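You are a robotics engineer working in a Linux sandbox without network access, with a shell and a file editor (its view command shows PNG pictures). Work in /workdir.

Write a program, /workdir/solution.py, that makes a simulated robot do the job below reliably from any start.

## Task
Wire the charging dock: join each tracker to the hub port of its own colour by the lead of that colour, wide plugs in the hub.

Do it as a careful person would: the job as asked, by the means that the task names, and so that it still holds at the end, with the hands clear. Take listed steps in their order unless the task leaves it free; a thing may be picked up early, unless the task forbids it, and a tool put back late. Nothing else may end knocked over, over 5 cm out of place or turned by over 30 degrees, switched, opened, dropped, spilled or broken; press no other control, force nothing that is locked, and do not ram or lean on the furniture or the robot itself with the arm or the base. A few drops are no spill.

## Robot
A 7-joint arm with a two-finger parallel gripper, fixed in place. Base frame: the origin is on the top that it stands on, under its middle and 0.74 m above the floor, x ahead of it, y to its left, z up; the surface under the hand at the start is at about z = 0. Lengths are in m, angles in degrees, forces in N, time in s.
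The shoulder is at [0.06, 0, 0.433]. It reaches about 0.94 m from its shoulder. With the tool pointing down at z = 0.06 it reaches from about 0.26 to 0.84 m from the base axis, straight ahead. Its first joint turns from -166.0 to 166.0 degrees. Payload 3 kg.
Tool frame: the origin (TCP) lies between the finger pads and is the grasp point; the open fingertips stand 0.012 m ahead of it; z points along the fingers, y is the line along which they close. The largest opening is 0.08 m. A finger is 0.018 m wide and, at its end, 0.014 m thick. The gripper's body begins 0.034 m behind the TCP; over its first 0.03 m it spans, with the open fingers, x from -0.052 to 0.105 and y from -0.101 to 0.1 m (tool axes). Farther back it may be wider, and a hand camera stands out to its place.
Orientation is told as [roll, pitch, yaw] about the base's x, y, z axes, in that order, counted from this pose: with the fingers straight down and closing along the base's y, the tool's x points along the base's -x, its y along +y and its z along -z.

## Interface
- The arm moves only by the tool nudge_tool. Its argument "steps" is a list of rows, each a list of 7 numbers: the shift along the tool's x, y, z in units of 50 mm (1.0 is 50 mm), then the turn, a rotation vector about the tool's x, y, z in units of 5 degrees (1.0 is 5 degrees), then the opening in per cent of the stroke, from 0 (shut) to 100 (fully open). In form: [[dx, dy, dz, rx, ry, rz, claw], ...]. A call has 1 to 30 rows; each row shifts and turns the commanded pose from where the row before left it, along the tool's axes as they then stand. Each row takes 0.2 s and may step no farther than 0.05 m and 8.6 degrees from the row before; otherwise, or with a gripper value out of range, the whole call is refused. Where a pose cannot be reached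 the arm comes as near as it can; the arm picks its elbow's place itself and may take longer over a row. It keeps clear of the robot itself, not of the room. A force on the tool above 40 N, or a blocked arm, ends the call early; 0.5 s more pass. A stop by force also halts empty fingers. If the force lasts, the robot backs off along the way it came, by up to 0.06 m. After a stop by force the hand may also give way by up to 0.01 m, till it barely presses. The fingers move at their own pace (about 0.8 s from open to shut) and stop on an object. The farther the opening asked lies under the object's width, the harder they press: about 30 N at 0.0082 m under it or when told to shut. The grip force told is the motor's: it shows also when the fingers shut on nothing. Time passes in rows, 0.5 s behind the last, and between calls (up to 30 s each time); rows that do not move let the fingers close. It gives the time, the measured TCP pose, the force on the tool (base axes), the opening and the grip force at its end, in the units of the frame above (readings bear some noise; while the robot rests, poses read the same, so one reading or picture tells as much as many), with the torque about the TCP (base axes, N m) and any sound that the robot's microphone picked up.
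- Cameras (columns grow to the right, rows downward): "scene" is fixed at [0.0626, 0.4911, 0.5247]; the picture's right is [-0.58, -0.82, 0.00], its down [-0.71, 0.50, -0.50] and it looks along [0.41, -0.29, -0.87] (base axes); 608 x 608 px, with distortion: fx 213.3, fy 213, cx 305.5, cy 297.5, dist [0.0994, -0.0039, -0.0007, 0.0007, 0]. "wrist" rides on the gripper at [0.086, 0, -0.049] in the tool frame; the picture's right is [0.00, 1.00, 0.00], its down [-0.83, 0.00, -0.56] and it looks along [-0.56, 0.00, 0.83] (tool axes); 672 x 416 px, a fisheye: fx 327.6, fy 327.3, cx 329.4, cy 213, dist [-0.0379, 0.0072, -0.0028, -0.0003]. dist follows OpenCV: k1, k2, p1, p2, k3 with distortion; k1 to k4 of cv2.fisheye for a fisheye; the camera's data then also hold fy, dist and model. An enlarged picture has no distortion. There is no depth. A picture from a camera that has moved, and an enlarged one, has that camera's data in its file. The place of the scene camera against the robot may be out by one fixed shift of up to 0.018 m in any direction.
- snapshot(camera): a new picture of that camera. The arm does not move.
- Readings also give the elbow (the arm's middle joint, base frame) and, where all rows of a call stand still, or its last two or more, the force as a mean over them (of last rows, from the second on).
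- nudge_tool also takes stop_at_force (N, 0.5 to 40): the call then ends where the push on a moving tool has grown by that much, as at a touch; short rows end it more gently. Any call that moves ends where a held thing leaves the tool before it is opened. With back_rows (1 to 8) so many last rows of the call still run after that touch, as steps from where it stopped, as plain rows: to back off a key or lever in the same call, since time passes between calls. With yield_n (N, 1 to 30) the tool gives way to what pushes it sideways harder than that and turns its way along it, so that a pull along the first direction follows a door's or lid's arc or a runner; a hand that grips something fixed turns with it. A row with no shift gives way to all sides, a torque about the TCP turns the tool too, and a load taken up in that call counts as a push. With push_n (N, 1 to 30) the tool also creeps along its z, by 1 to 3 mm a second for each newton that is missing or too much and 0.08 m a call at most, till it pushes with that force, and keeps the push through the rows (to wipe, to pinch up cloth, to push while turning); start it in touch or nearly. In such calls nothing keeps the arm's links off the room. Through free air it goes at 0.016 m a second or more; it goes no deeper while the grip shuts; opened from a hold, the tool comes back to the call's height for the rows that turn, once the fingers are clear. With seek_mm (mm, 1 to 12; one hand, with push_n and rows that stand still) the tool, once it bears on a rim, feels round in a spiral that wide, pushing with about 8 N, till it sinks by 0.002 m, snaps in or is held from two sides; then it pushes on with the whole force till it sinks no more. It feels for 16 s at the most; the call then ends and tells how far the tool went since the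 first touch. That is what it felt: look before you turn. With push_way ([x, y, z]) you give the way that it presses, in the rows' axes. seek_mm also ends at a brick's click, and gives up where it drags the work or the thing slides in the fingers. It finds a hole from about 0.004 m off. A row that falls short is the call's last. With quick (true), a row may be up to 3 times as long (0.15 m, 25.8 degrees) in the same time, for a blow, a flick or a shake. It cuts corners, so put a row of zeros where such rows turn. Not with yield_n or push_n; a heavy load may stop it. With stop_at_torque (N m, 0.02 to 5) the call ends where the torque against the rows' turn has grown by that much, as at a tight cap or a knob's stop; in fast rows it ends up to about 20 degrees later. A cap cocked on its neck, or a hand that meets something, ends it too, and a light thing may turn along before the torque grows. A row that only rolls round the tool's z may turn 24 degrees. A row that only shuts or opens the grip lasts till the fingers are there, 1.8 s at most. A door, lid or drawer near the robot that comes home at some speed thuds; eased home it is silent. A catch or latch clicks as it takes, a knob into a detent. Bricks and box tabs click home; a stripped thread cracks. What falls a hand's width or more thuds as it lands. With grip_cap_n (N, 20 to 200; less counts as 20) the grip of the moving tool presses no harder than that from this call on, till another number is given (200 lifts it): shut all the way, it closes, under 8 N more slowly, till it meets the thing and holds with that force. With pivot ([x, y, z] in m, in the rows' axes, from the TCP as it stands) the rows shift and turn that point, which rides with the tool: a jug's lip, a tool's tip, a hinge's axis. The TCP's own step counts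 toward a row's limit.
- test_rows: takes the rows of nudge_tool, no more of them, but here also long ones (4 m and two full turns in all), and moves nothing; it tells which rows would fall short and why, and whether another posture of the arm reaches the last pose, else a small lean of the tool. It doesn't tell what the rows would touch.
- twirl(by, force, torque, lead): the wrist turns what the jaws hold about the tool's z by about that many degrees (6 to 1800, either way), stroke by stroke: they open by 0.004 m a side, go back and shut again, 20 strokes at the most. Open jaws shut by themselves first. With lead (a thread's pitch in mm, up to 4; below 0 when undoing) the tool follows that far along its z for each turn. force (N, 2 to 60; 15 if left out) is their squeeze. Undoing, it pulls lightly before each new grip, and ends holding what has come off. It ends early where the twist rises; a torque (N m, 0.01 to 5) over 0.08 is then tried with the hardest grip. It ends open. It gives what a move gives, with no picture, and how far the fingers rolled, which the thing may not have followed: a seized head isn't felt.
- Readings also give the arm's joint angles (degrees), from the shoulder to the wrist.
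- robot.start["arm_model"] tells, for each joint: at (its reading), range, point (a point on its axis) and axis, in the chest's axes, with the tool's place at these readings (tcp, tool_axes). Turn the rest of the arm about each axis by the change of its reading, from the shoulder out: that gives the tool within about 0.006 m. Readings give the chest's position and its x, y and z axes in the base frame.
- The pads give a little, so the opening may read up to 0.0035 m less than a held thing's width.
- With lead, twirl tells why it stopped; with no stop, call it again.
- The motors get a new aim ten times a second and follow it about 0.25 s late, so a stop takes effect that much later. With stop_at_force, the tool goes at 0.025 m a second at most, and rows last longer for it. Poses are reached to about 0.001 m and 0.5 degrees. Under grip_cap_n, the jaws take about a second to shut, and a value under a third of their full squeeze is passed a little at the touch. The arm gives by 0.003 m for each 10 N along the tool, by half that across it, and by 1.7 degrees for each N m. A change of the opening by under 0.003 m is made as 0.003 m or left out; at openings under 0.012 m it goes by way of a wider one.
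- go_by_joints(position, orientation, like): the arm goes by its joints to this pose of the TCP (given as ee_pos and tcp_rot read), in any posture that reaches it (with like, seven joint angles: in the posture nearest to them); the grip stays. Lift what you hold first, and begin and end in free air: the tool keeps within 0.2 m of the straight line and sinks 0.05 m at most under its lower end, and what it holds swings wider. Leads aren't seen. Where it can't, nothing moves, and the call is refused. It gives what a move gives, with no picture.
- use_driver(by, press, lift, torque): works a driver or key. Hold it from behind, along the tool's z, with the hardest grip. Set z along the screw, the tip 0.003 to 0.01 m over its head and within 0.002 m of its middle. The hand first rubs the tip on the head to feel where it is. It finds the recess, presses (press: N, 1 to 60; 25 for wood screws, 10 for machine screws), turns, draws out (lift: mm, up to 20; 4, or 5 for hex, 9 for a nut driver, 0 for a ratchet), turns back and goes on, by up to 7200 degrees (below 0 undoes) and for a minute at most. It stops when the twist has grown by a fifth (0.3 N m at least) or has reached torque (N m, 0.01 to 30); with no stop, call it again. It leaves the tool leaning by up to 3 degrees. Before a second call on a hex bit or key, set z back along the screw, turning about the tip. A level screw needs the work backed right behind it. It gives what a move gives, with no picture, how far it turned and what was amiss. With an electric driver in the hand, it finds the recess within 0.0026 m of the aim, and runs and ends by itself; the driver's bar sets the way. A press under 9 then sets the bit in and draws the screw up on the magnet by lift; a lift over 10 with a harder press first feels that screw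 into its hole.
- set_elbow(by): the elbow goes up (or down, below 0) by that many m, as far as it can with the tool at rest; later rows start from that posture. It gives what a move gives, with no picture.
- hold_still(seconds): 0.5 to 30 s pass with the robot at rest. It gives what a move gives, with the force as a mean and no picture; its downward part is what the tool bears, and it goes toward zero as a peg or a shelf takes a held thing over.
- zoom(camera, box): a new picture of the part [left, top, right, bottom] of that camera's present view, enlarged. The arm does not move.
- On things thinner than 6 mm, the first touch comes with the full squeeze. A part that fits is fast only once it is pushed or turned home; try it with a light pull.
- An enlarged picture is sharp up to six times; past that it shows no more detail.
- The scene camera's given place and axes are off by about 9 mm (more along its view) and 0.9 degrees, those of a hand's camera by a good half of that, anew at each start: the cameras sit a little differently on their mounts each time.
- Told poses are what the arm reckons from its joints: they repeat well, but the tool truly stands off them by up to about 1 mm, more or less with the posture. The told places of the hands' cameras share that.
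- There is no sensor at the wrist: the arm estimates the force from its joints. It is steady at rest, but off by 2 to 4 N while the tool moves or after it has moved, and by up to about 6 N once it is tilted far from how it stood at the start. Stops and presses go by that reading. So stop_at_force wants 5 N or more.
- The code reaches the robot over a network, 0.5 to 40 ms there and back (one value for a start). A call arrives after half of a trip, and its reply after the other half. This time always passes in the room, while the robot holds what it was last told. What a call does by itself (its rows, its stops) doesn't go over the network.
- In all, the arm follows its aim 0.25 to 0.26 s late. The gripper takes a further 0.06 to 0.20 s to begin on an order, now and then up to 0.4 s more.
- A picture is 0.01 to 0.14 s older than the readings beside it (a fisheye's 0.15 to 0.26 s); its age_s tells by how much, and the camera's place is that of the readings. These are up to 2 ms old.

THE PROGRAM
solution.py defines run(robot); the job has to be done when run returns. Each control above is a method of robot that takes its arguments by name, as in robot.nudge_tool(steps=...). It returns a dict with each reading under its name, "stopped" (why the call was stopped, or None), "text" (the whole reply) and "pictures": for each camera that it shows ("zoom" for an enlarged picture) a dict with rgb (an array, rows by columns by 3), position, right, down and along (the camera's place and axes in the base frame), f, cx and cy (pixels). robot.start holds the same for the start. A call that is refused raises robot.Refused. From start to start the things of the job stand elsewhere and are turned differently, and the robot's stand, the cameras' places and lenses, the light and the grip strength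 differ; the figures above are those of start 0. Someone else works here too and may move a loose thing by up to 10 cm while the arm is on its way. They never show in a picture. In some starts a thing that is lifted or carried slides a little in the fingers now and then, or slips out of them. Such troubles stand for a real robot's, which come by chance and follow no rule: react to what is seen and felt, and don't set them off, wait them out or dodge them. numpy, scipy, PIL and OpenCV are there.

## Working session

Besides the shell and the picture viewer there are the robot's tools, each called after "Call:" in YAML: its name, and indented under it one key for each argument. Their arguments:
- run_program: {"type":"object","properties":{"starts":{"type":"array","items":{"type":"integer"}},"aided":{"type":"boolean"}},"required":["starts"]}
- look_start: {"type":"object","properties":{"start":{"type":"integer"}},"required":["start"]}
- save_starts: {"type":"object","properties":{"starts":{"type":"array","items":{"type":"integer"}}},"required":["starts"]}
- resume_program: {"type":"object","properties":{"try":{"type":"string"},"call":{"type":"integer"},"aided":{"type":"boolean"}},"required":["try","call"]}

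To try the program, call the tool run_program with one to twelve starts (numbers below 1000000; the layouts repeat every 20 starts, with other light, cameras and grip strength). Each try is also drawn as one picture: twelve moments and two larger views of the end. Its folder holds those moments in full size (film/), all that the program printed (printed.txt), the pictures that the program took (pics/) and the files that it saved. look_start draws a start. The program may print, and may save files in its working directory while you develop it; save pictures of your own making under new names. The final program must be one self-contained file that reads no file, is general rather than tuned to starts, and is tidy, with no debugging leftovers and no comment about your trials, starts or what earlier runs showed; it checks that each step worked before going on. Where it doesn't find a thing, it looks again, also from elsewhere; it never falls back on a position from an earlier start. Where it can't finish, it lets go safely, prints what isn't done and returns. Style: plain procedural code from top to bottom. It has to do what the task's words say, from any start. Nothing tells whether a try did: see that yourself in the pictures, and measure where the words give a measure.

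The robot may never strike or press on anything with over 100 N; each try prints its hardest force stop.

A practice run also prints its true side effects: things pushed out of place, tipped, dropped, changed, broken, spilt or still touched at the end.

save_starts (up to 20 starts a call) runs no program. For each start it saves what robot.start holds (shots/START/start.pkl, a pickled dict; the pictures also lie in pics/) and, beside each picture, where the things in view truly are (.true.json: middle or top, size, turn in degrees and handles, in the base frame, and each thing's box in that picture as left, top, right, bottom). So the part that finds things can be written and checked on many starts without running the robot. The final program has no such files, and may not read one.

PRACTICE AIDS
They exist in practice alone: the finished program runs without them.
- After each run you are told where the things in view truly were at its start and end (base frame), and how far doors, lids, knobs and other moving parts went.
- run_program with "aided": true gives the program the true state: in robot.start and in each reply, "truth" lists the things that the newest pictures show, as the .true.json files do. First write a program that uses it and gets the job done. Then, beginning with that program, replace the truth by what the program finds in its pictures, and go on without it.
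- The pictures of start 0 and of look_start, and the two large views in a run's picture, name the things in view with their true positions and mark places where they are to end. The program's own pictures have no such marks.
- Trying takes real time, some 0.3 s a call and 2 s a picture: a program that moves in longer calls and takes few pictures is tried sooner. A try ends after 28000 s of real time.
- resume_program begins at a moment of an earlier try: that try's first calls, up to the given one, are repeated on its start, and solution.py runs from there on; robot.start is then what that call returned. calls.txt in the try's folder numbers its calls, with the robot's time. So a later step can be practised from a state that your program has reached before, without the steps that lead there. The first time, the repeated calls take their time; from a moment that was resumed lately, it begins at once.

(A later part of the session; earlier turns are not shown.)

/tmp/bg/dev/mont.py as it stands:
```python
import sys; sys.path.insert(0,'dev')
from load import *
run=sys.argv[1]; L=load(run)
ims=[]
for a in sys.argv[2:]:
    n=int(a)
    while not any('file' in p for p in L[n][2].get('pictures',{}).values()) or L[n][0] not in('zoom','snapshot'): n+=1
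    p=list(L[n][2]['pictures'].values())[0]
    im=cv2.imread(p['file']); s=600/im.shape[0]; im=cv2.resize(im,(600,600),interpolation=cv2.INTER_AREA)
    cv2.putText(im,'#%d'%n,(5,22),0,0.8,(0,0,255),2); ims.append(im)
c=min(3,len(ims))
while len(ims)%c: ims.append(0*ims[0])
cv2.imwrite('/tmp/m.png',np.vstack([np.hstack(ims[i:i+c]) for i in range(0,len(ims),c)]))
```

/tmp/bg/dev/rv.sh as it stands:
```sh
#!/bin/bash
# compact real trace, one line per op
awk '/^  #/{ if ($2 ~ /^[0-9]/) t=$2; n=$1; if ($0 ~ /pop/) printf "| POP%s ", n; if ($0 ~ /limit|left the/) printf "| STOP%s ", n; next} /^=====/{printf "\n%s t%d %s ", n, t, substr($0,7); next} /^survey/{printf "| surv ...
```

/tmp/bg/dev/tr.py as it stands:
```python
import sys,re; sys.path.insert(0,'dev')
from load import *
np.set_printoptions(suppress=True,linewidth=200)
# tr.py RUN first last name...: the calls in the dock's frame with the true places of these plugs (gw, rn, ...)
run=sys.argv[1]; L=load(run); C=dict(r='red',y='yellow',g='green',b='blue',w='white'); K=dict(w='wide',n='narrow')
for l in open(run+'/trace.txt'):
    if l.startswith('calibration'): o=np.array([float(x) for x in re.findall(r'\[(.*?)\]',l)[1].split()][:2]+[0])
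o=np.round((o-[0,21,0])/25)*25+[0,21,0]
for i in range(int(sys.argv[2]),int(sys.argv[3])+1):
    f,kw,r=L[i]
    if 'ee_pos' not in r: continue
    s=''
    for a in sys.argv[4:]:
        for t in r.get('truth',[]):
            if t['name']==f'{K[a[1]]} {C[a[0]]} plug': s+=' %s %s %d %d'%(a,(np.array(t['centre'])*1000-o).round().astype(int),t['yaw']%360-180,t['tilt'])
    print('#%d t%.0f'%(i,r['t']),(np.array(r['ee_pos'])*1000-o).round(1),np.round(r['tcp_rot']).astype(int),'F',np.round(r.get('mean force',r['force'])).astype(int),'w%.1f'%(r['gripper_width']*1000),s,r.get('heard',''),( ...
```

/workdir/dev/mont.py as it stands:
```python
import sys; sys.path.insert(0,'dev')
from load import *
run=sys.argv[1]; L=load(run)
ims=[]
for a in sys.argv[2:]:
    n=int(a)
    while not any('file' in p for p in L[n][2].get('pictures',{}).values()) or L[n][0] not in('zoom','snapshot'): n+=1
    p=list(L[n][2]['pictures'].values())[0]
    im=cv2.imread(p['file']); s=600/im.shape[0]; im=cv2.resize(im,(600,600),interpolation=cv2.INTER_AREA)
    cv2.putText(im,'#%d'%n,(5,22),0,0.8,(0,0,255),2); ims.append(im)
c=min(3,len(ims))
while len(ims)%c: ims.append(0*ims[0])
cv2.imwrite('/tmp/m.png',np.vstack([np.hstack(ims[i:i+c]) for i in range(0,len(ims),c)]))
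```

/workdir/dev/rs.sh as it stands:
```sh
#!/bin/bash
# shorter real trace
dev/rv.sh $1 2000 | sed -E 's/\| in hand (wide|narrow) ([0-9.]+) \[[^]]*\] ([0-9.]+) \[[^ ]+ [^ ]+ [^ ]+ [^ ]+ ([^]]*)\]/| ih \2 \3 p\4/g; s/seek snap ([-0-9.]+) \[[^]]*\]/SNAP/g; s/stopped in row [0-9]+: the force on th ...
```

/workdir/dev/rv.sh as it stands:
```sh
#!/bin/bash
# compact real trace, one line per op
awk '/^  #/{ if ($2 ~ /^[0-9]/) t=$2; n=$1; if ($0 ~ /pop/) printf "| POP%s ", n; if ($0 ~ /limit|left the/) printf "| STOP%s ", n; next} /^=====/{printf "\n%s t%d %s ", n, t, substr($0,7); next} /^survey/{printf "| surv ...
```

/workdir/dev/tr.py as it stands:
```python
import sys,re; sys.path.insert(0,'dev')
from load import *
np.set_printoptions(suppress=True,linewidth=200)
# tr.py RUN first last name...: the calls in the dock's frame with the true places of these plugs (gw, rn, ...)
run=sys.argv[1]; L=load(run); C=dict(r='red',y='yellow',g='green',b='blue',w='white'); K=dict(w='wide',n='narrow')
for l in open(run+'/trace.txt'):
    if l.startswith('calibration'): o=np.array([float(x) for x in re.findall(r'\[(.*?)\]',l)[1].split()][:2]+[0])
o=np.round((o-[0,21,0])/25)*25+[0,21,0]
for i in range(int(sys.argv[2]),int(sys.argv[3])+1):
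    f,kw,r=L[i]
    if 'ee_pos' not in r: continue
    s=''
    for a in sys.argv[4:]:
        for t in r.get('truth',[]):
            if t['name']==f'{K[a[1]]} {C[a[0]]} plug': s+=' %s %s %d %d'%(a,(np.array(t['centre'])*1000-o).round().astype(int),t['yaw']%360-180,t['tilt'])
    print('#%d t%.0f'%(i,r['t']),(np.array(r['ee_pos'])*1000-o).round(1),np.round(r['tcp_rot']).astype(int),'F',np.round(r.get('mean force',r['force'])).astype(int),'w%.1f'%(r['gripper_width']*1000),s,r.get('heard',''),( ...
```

```bash
cd /workdir; python3 dev/mont.py runs/019_start98 347 368 376; cp /tmp/m.png /tmp/m1.png; python3 dev/mont.py runs/019_start82 258 352 360; python3 -c "
import cv2,numpy as np
cv2.imwrite('/tmp/m.png',np.vstack([cv2.imread('/tmp/m1.png'),cv2.imread('/tmp/m.png')]))"; python3 dev/tr.py runs/019_start98 368 386 ww; cat dev/rp.py
```

```text
#368 t668 [-121.4  160.7   90.6] [  0  20 129] F [-2 -2 -2] w11.8  ww [-53  80   6] 34 84  
#369 t669 [-63.7 153.1 126.4] [ 0 28 90] F [-1 -2 -1] w11.8  ww [-53  80   6] 34 84  
#372 t674 [-116.7  164.3   56.6] [  0  20 129] F [-2 -1 -1] w11.8  ww [-53  80   6] 34 84  
#373 t677 [-116.8  164.3   14.8] [  0  20 129] F [-2  0  0] w11.8  ww [-53  80   6] 34 84  
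#374 t678 [-116.8  164.3   14.8] [  0  20 129] F [-2  0 -1] w0.0  ww [-53  80   6] 34 84  
#375 t679 [-116.8  164.3   14.8] [  0  20 129] F [-2  0  0] w12.0  ww [-53  80   6] 34 84  
#376 t680 [-117.1  163.5   90.5] [  0  20 129] F [-1 -1 -2] w12.0  ww [-53  80   6] 34 84  
#377 t682 [-65.8 154.2 127.2] [ 0 28 90] F [-2 -2 -2] w12.0  ww [-53  80   6] 34 84  
#380 t687 [-115.3  161.8   56.9] [  0   7 129] F [-1 -2  0] w12.0  ww [-53  80   6] 34 84  
#381 t689 [-115.5  161.8   13.5] [  0   7 129] F [-1 -2  1] w12.0  ww [-53  80   6] 34 84  
#382 t690 [-115.6  161.8   13.5] [  0   7 129] F [-1 -2  1] w0.0  ww [-53  80   6] 34 84  
#383 t691 [-115.6  161.8   13.4] [  0   7 129] F [-1 -2  1] w12.0  ww [-53  80   6] 34 84  
#384 t693 [-115.5  161.2   89.8] [  0   7 129] F [ 0 -1 -2] w12.0  ww [-53  80   6] 34 84  
#385 t695 [-65.4 153.9 127.1] [ 0 28 90] F [-1 -2 -4] w12.0  ww [-53  80   6] 34 84  
"""Replay the grip planning on a real run's pictures: rp.py RUN call...  (call = the zoom before '=====')"""
import sys,re,glob; sys.path.insert(0,'dev')
from load import *
np.set_printoptions(suppress=True,linewidth=200,legacy='1.25')
exec(''.join(open(f).read() for f in sorted(glob.glob('src/[a-z]_*.py'))))
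PORTS={('green','wide'):-0.058,('red','wide'):-0.029,('yellow','wide'):0,('white','wide'):0.029,('blue','wide'):0.058,('green','narrow'):-0.262,('white','narrow'):-0.19,('blue','narrow'):-0.118,('red','narrow'):0.118,('yellow','narrow'):0.19}
in_reach=lambda *a:True
def setup(run):
    L=load(run); names={}; n=0
    for l in open(run+'/trace.txt'):
        m=re.match(r'\s+#(\d+)',l)
        if m: n=int(m[1])
        if l.startswith('=====') and 'proud' not in l: names[n]=tuple(l.split()[1:3])
        if l.startswith('calibration'): g=re.findall(r'\[(.*?)\]',l); mount=np.array(g[0].split(),float)/1000; o=np.array(g[1].split(),float)/1000
    return L,names,mount,np.r_[o[:2],0],spin(UP*o[3])
def view_at(S,n):
    L,names,mount,o,F=S; i=n
    while 'ee_pos' not in L[i][2]: i-=1
    arm=dict(origin=o,frame=F,mount=mount,popped=False,opening=.02); note(arm,L[i][2])
    v=make_view(rgb(list(L[n][2]['pictures'].values())[0]),mount)
    return arm,dict(v,centre=(v['centre']-o)@F,axes=F.T@v['axes'],tool=arm['pos'],tool_axes=arm['axes'])
def truth_at(S,n):
    T={}
    for f,kw,r in S[0][:n+1]:
        for t in r.get('truth',[]): T[t['name']]=t
    return {(k.split()[1],k.split()[0]):((np.array(t['centre'])-S[3])@S[4],np.radians(t['yaw']+90),t['tilt']) for k,t in T.items() if k.endswith('plug')}
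def bench_at(S,n):
    T=truth_at(S,n); seated={k for k,t in T.items() if t[0][2]>.025 and t[0][1]<.022}
    return dict(ports=PORTS,seated=seated,proud=set(),tries=dict.fromkeys(PORTS,1),missed={k:[] for k in PORTS},map={c:np.zeros(MAP_SHAPE,np.float32) for c in COLOURS},
        plugs=[dict(colour=k[0],kind=k[1],pose=np.r_[t[0][:2],LYING_Z,t[1],0],score=1,wideness=.3 if k[1]=='wide' else -.3,**{'on edge':False}) for k,t in T.items() if k not in seated])
if __name__=='__main__':
    ims=[]
    for a in sys.argv[1:]:
        if a.startswith('runs'): S=setup(a); continue
        n=int(a); arm,view=view_at(S,n); bench=bench_at(S,n); ev=bench_evidence(view); c,k=S[1][n]
        for cc in COLOURS:
            if missing(bench,cc): update_plugs(bench,view,ev,cc)
        plug=[p for p in bench['plugs'] if (p['colour'],p['kind'])==(c,k)][0]
        keep={}; _c=clutter_round
        def clutter_round(*a): keep['c']=_c(*a); keep['cord']=a[-1]; return keep['c']
        print(n,c,k,end=' '); g=plan_grip(arm,bench,plug,view,ev); clutter_round=_c; low,w,air=keep['c'][:3]
        im=view['rgb'][:,:,::-1].copy()
        def dots(P,col,r=1):
            for p in project(view,P): cv2.circle(im,tuple(np.clip(p,-999,9999).astype(int).tolist()),r,col,-1)
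        for wt,col in ((LOOSE,(255,255,0)),(THICK,(0,128,255)),(TIED,(255,0,255))): dots(lying(low[w==wt]),col,2)
        dots(hanging(air),(0,0,0),1); dots(keep['cord'],(0,255,255),2)
        if g:
            for t,col in ((g['tip']+g['run-in'],(255,255,255)),(g['tip'],(0,0,255))):
                for s in (-1,1):
                    Q=np.array([(x,s*(g['opening']/2+y),0) for x,y in ((-.009,0),(.009,0),(.009,.014),(-.009,.014))])@g['axes'].T+t
                    cv2.polylines(im,[project(view,Q).astype(np.int32)],True,col,2)
        cv2.putText(im,'#%d %s %s'%(n,c,k),(5,26),0,0.9,(0,0,255),2); ims.append(cv2.resize(im,(560,560),interpolation=cv2.INTER_AREA))
    c=min(3,len(ims))
    while len(ims)%c: ims.append(0*ims[0])
    cv2.imwrite('/tmp/m.png',np.vstack([np.hstack(ims[i:i+c]) for i in range(0,len(ims),c)]))
```

View /tmp/m.png

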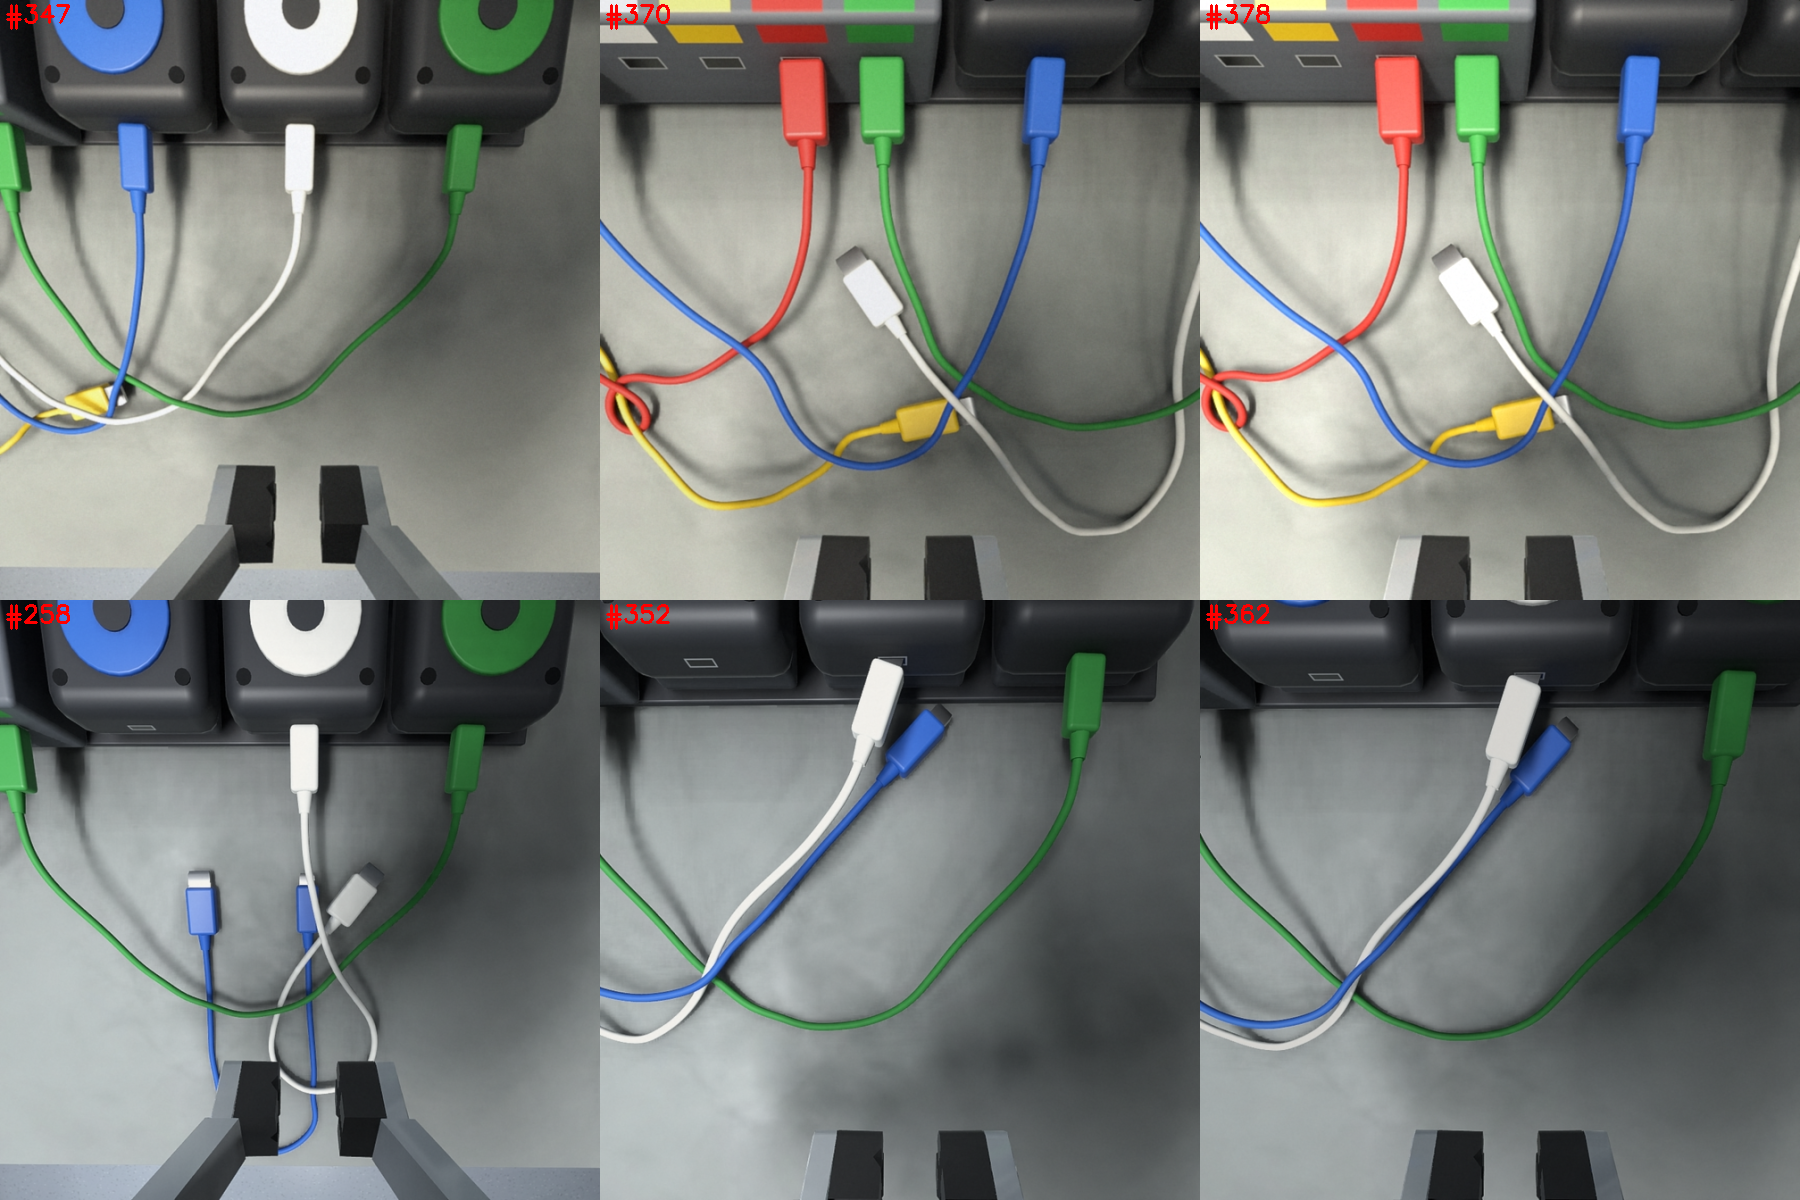

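```bash
cd /workdir; dev/rs.sh runs/019_start88 230 | sed -n 1,16p; grep -n "refused [1-9]" runs/019_start88/trace.txt | cut -c1-160; awk '/^  #/ && /F \[/' runs/019_start88/trace.txt | sed -n 55,110p | sed -E 's/F \[[^]]*\] w [0-9.]+ [0-9.]+//' | cut -c1-150
```

```text
#27 t34 yellow wide 0.86 [22.5 115.4] -4 0.35 | grip collar at -23 tilt 7 open 12 run-in -2 out [4. 52.] price 2.86 | take failed 3.6 0.0026 
#36 t46 yellow wide 0.89 [25.9 107.9] 1 0.39 | grip body at 0 tilt 14 open 22 out [-1. 30.] price 3.36 | ih 0.61 0.61 p-40. | SNAP | s 0.72 -0.4 10.4 
#51 t82 yellow narrow 0.89 [-66.4 101.6] -37 -0.42 | grip body at 0 tilt 14 open 18 price 0.00 | ih 0.88 0.88 p1.3 | SNAP | s 0.56 -1.1 18.1 
#65 t109 green narrow 0.87 [60.2 16.8] 88 -0.32 | grip cord at -104 tilt 7 turn -68 open 12 out [-56. 23.] price 4.93 | take failed 3.5 0.0 
#73 t121 green narrow 0.82 [67.4 32.8] 93 -0.19 | grip any at 0 tilt 7 turn -165 roll 11 open 24 price 4.67 | put down [-35. 145.] -34 
#84 t142 green narrow 0.86 [-37. 147.8] -17 -0.3 | grip any at 0 tilt 7 turn -180 open 18 price 4.16 refused 31 | put down [-50. 100.] -34 
#126 t163 green narrow 0.86 [-51.2 97.2] -14 -0.33 | grip any at 0 tilt 7 turn -165 open 24 price 4.39 refused 42 | put down [-5. 120.] -17 
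#179 t182 green narrow 0.84 [-7.5 112.6] 14 -0.3 | grip any at 10 tilt 7 turn -165 open 24 price 4.49 refused 38 | put down [10. 170.] -17 
#228 t201 green narrow 0.95 [8. 168.9] -11 -0.39 | grip body at -3 tilt 25 turn -30 open 32 run-in 13 price 1.57 refused 14 | ih 0.96 0.97 p56.3 | SNAP | s 0.77 -0.2 -46.2 
#260 t238 green wide 0.8 [33.8 53.4] 88 0.25 | grip body at -3 tilt 14 turn 10 roll -11 open 26 run-in 24 price 1.81 | take failed 0.7 0.0168 
#269 t255 green wide 0.9 [33.4 52.6] 87 0.26 | grip body at -3 tilt 7 turn 10 roll -11 open 26 run-in 34 price 2.44 | take failed 1.0 0.0165 
#278 t272 green wide 0.89 [34. 50.1] 86 0.26 | grip any at 0 tilt 7 roll -11 open 22 price 3.58 | put down [-50. 100.] 52 
#289 t292 green wide 0.98 [-49.2 102.4] 59 0.5 | grip body at 0 tilt 25 open 22 price 0.19 | ih 0.95 0.94 p-56.6 | SNAP | s 0.9 -1.1 4.3 
#303 t316 red wide 0.97 [144.5 150.9] 10 0.36 | grip collar at -23 tilt 7 open 12 run-in -2 price 0.50 | ih 0.71 0.92 p81.1 | ih 0.49 0.63 p139.5 | SNAP | s 0.78 -1.4 -2.8 
#319 t341 red narrow 0.75 [109.3 130.8] 91 -0.18 | grip collar at -24 tilt 7 turn -8 open 15 run-in -2 out [-46. -1.] price 1.04 | ih 0.91 0.92 p29.7 | seek 1.9 [0.0014, -0.0022, 0.0018] | press True True 0.0046 [-3.4, 35.5, -2.4]
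143:grip any at 0 tilt 7 turn -180 roll 0 open 18 run-in 0 out [0. 0.] price 4.16 refused 31
199:grip any at 0 tilt 7 turn -165 roll 0 open 24 run-in 0 out [0. 0.] price 4.39 refused 42
251:grip any at 10 tilt 7 turn -165 roll 0 open 24 run-in 0 out [0. 0.] price 4.49 refused 38
279:grip body at -3 tilt 25 turn -30 roll 0 open 32 run-in 13 out [0. 0.] price 1.57 refused 14
  #83 142.9 [0.2462, 0.3967, 0.1061] [3.4, 16.0, 162.0]  [84, 46, -10, 108, 164, -33, 109]  
  #117 149.4 [0.2374, 0.3683, 0.0558] [-0.2, 7.1, -106.9]  [60, 41, 14, 128, 123, -10, 53]  
  #118 152.2 [0.237, 0.3686, 0.0131] [-0.1, 7.1, -107.0]  [69, 47, 5, 124, 126, -4, 54]  stopped in row 9: the force on the tool changed by as much as
  #119 153.1 [0.237, 0.3686, 0.0131] [-0.1, 7.1, -107.0]  [69, 47, 5, 124, 126, -4, 54]  
  #121 155.5 [0.2241, 0.3209, 0.0566] [0.2, 6.9, -124.0]  [76, 37, -2, 135, 135, -2, 64]  
  #122 158.3 [0.2241, 0.3205, 0.0132] [0.2, 6.9, -124.0]  [81, 45, -6, 131, 138, 3, 63]  stopped in row 9: the force on the tool changed by as much as
  #123 159.2 [0.2241, 0.3205, 0.0132] [0.2, 6.9, -124.0]  [81, 45, -6, 131, 138, 3, 63]  
  #124 160.9 [0.2224, 0.3185, 0.0898] [0.2, 6.9, -124.0]  [70, 31, 5, 138, 132, -6, 65]  
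  #125 163.5 [0.2304, 0.3511, 0.1047] [9.2, 19.2, 166.3]  [91, 45, -14, 114, 165, -33, 108]  
  #170 169.7 [0.223, 0.3185, 0.0564] [0.1, 7.3, -88.1]  [81, 35, -6, 141, 116, 6, 49]  
  #171 172.0 [0.2227, 0.3173, 0.0133] [0.1, 7.2, -88.2]  [85, 44, -10, 136, 124, 10, 42]  
  #172 173.1 [0.2224, 0.3174, 0.0133] [0.0, 7.2, -88.1]  [85, 44, -10, 136, 124, 10, 42]  
  #174 175.5 [0.2688, 0.3405, 0.0569] [-0.2, 7.0, -107.0]  [68, 37, 2, 136, 102, -1, 74]  
  #175 177.8 [0.2683, 0.3401, 0.0134] [-0.1, 6.9, -107.0]  [75, 45, -4, 130, 115, 4, 64]  
  #176 178.8 [0.2683, 0.3401, 0.0134] [-0.1, 6.9, -107.0]  [75, 45, -4, 130, 115, 4, 64]  
  #177 180.5 [0.2678, 0.3375, 0.0884] [-0.1, 6.9, -107.0]  [64, 30, 6, 143, 84, -3, 92]  
  #178 182.2 [0.27, 0.3498, 0.0945] [4.5, 9.9, -130.1]  [84, 32, -8, 141, 91, -4, 117]  
  #219 187.3 [0.2696, 0.3239, 0.0564] [0.0, 6.8, -60.9]  [79, 35, -11, 141, 91, 12, 41]  
  #220 190.1 [0.2696, 0.3236, 0.0132] [-0.1, 6.7, -61.0]  [79, 44, -11, 135, 101, 12, 32]  stopped in row 9: the force on the tool changed by as much 
  #221 191.2 [0.2696, 0.3236, 0.0132] [-0.1, 6.7, -61.0]  [79, 44, -11, 135, 101, 12, 32]  
  #223 194.2 [0.281, 0.3806, 0.0564] [-0.3, 7.2, -106.6]  [85, 39, -13, 134, 87, 8, 95]  
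  #224 196.5 [0.2806, 0.3806, 0.0132] [-0.3, 7.1, -107.0]  [84, 47, -12, 128, 98, 8, 86]  
  #225 197.4 [0.2803, 0.3807, 0.0131] [-0.2, 7.1, -107.1]  [84, 47, -12, 127, 98, 8, 86]  
  #226 199.2 [0.28, 0.3786, 0.0889] [-0.3, 7.1, -107.1]  [87, 33, -16, 139, 78, 9, 104]  
  #227 201.3 [0.2817, 0.3856, 0.0915] [3.1, 8.4, -121.4]  [118, 44, -42, 137, 90, 21, 119]  
  #244 208.7 [0.2826, 0.3845, 0.0558] [-0.1, 25.2, 49.1]  [99, 49, -36, 121, 45, 53, -21]  
  #245 211.0 [0.2834, 0.3839, 0.0149] [-0.1, 25.2, 49.1]  [96, 55, -32, 118, 47, 50, -22]  
  #246 212.1 [0.2866, 0.3977, 0.0149] [-0.1, 25.2, 49.0]  [96, 56, -33, 115, 47, 52, -21]  
  #247 213.3 [0.2862, 0.398, 0.0148] [0.5, 25.2, 49.3]  [96, 56, -33, 115, 47, 52, -22]  
  #249 218.4 [0.0125, 0.2837, 0.0911] [0.2, 24.8, 90.4]  [125, 24, -20, 154, 28, 31, -14]  
  #251 220.3 [0.0138, 0.2564, 0.0435] [0.4, 27.0, 90.4]  [116, 33, -10, 153, 33, 24, -18]  
  #252 227.7 [0.0122, 0.2471, 0.0454] [-0.8, 23.5, 91.5]  [116, 32, -7, 157, 34, 18, -18] snap stopped in row 3: it sank and bears again, or is held f
  #253 229.0 [0.0122, 0.2471, 0.0452] [-0.8, 23.5, 91.4]  [116, 32, -7, 157, 34, 18, -18]  
  #254 230.5 [0.0121, 0.2488, 0.0893] [-0.8, 23.5, 91.4]  [121, 21, -14, 161, 27, 24, -12]  
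  #255 231.8 [0.0124, 0.3425, 0.1312] [0.1, 22.5, 90.2]  [122, 19, -22, 149, 18, 38, -7]  
  #257 236.1 [0.3791, 0.3581, 0.1311] [-0.1, 22.1, 90.2]  [89, 36, -35, 127, 11, 42, -44]  
  #259 238.8 [0.2772, 0.358, 0.1308] [-0.2, 22.0, 90.2]  [100, 29, -34, 138, 11, 39, -34]  
  #262 245.6 [0.3246, 0.2764, 0.0558] [11.0, 13.6, -168.6]  [86, 40, -34, 150, -34, -7, -97]  
  #263 247.7 [0.3248, 0.2765, 0.0188] [11.0, 13.7, -168.7]  [85, 48, -32, 146, -33, -11, -95]  
  #264 249.2 [0.3016, 0.2772, 0.0187] [11.0, 13.7, -168.7]  [89, 48, -33, 148, -31, -12, -93]  
  #265 250.1 [0.3016, 0.2772, 0.0186] [11.0, 13.7, -168.7]  [89, 48, -33, 148, -31, -12, -93]  
  #266 251.0 [0.3016, 0.2772, 0.0187] [11.0, 13.7, -168.7]  [89, 48, -33, 148, -31, -12, -93]  
  #267 252.5 [0.301, 0.2769, 0.0892] [11.0, 13.7, -168.6]  [92, 32, -38, 155, -35, -3, -96]  
  #268 255.7 [0.2835, 0.358, 0.1315] [0.0, 22.0, 90.1]  [100, 30, -36, 137, 12, 40, -36]  
  #271 261.8 [0.3359, 0.2753, 0.0566] [11.4, 6.7, -171.1]  [70, 35, -21, 148, -22, 2, -114]  
  #272 264.2 [0.336, 0.2755, 0.0183] [11.3, 6.7, -171.2]  [69, 43, -20, 144, -22, -2, -112]  stopped in row 8: the force on the tool changed by as muc
  #273 266.1 [0.3025, 0.2761, 0.0184] [11.0, 7.2, -171.3]  [75, 43, -21, 148, -21, -5, -109]  
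  #274 267.1 [0.3024, 0.2761, 0.0185] [11.0, 7.2, -171.3]  [75, 43, -21, 148, -21, -5, -109]  
  #275 268.0 [0.3024, 0.276, 0.0184] [11.0, 7.2, -171.3]  [75, 43, -21, 148, -21, -5, -109]  
  #276 269.7 [0.3021, 0.2754, 0.0889] [10.9, 7.2, -171.3]  [77, 28, -25, 154, -24, 4, -110]  
  #277 272.8 [0.2829, 0.3581, 0.1312] [0.1, 21.9, 90.1]  [99, 29, -34, 137, 11, 39, -35]  
  #280 278.6 [0.3069, 0.2736, 0.0566] [11.3, 6.8, 178.1]  [73, 34, -20, 150, -15, 3, -106]  
  #281 281.0 [0.307, 0.2739, 0.0179] [11.3, 6.8, 178.0]  [71, 42, -18, 147, -15, -1, -105]  stopped in row 8: the force on the tool changed by as much
  #282 281.9 [0.307, 0.2739, 0.0178] [11.3, 6.8, 178.0]  [71, 42, -18, 147, -15, -1, -105]  
  #284 284.5 [0.2243, 0.3244, 0.0558] [10.9, 6.8, 143.4]  [77, 32, -9, 148, 6, 13, -80]  
  #285 286.6 [0.225, 0.324, 0.0178] [11.0, 6.9, 143.1]  [75, 39, -7, 145, 6, 9, -80]  
```

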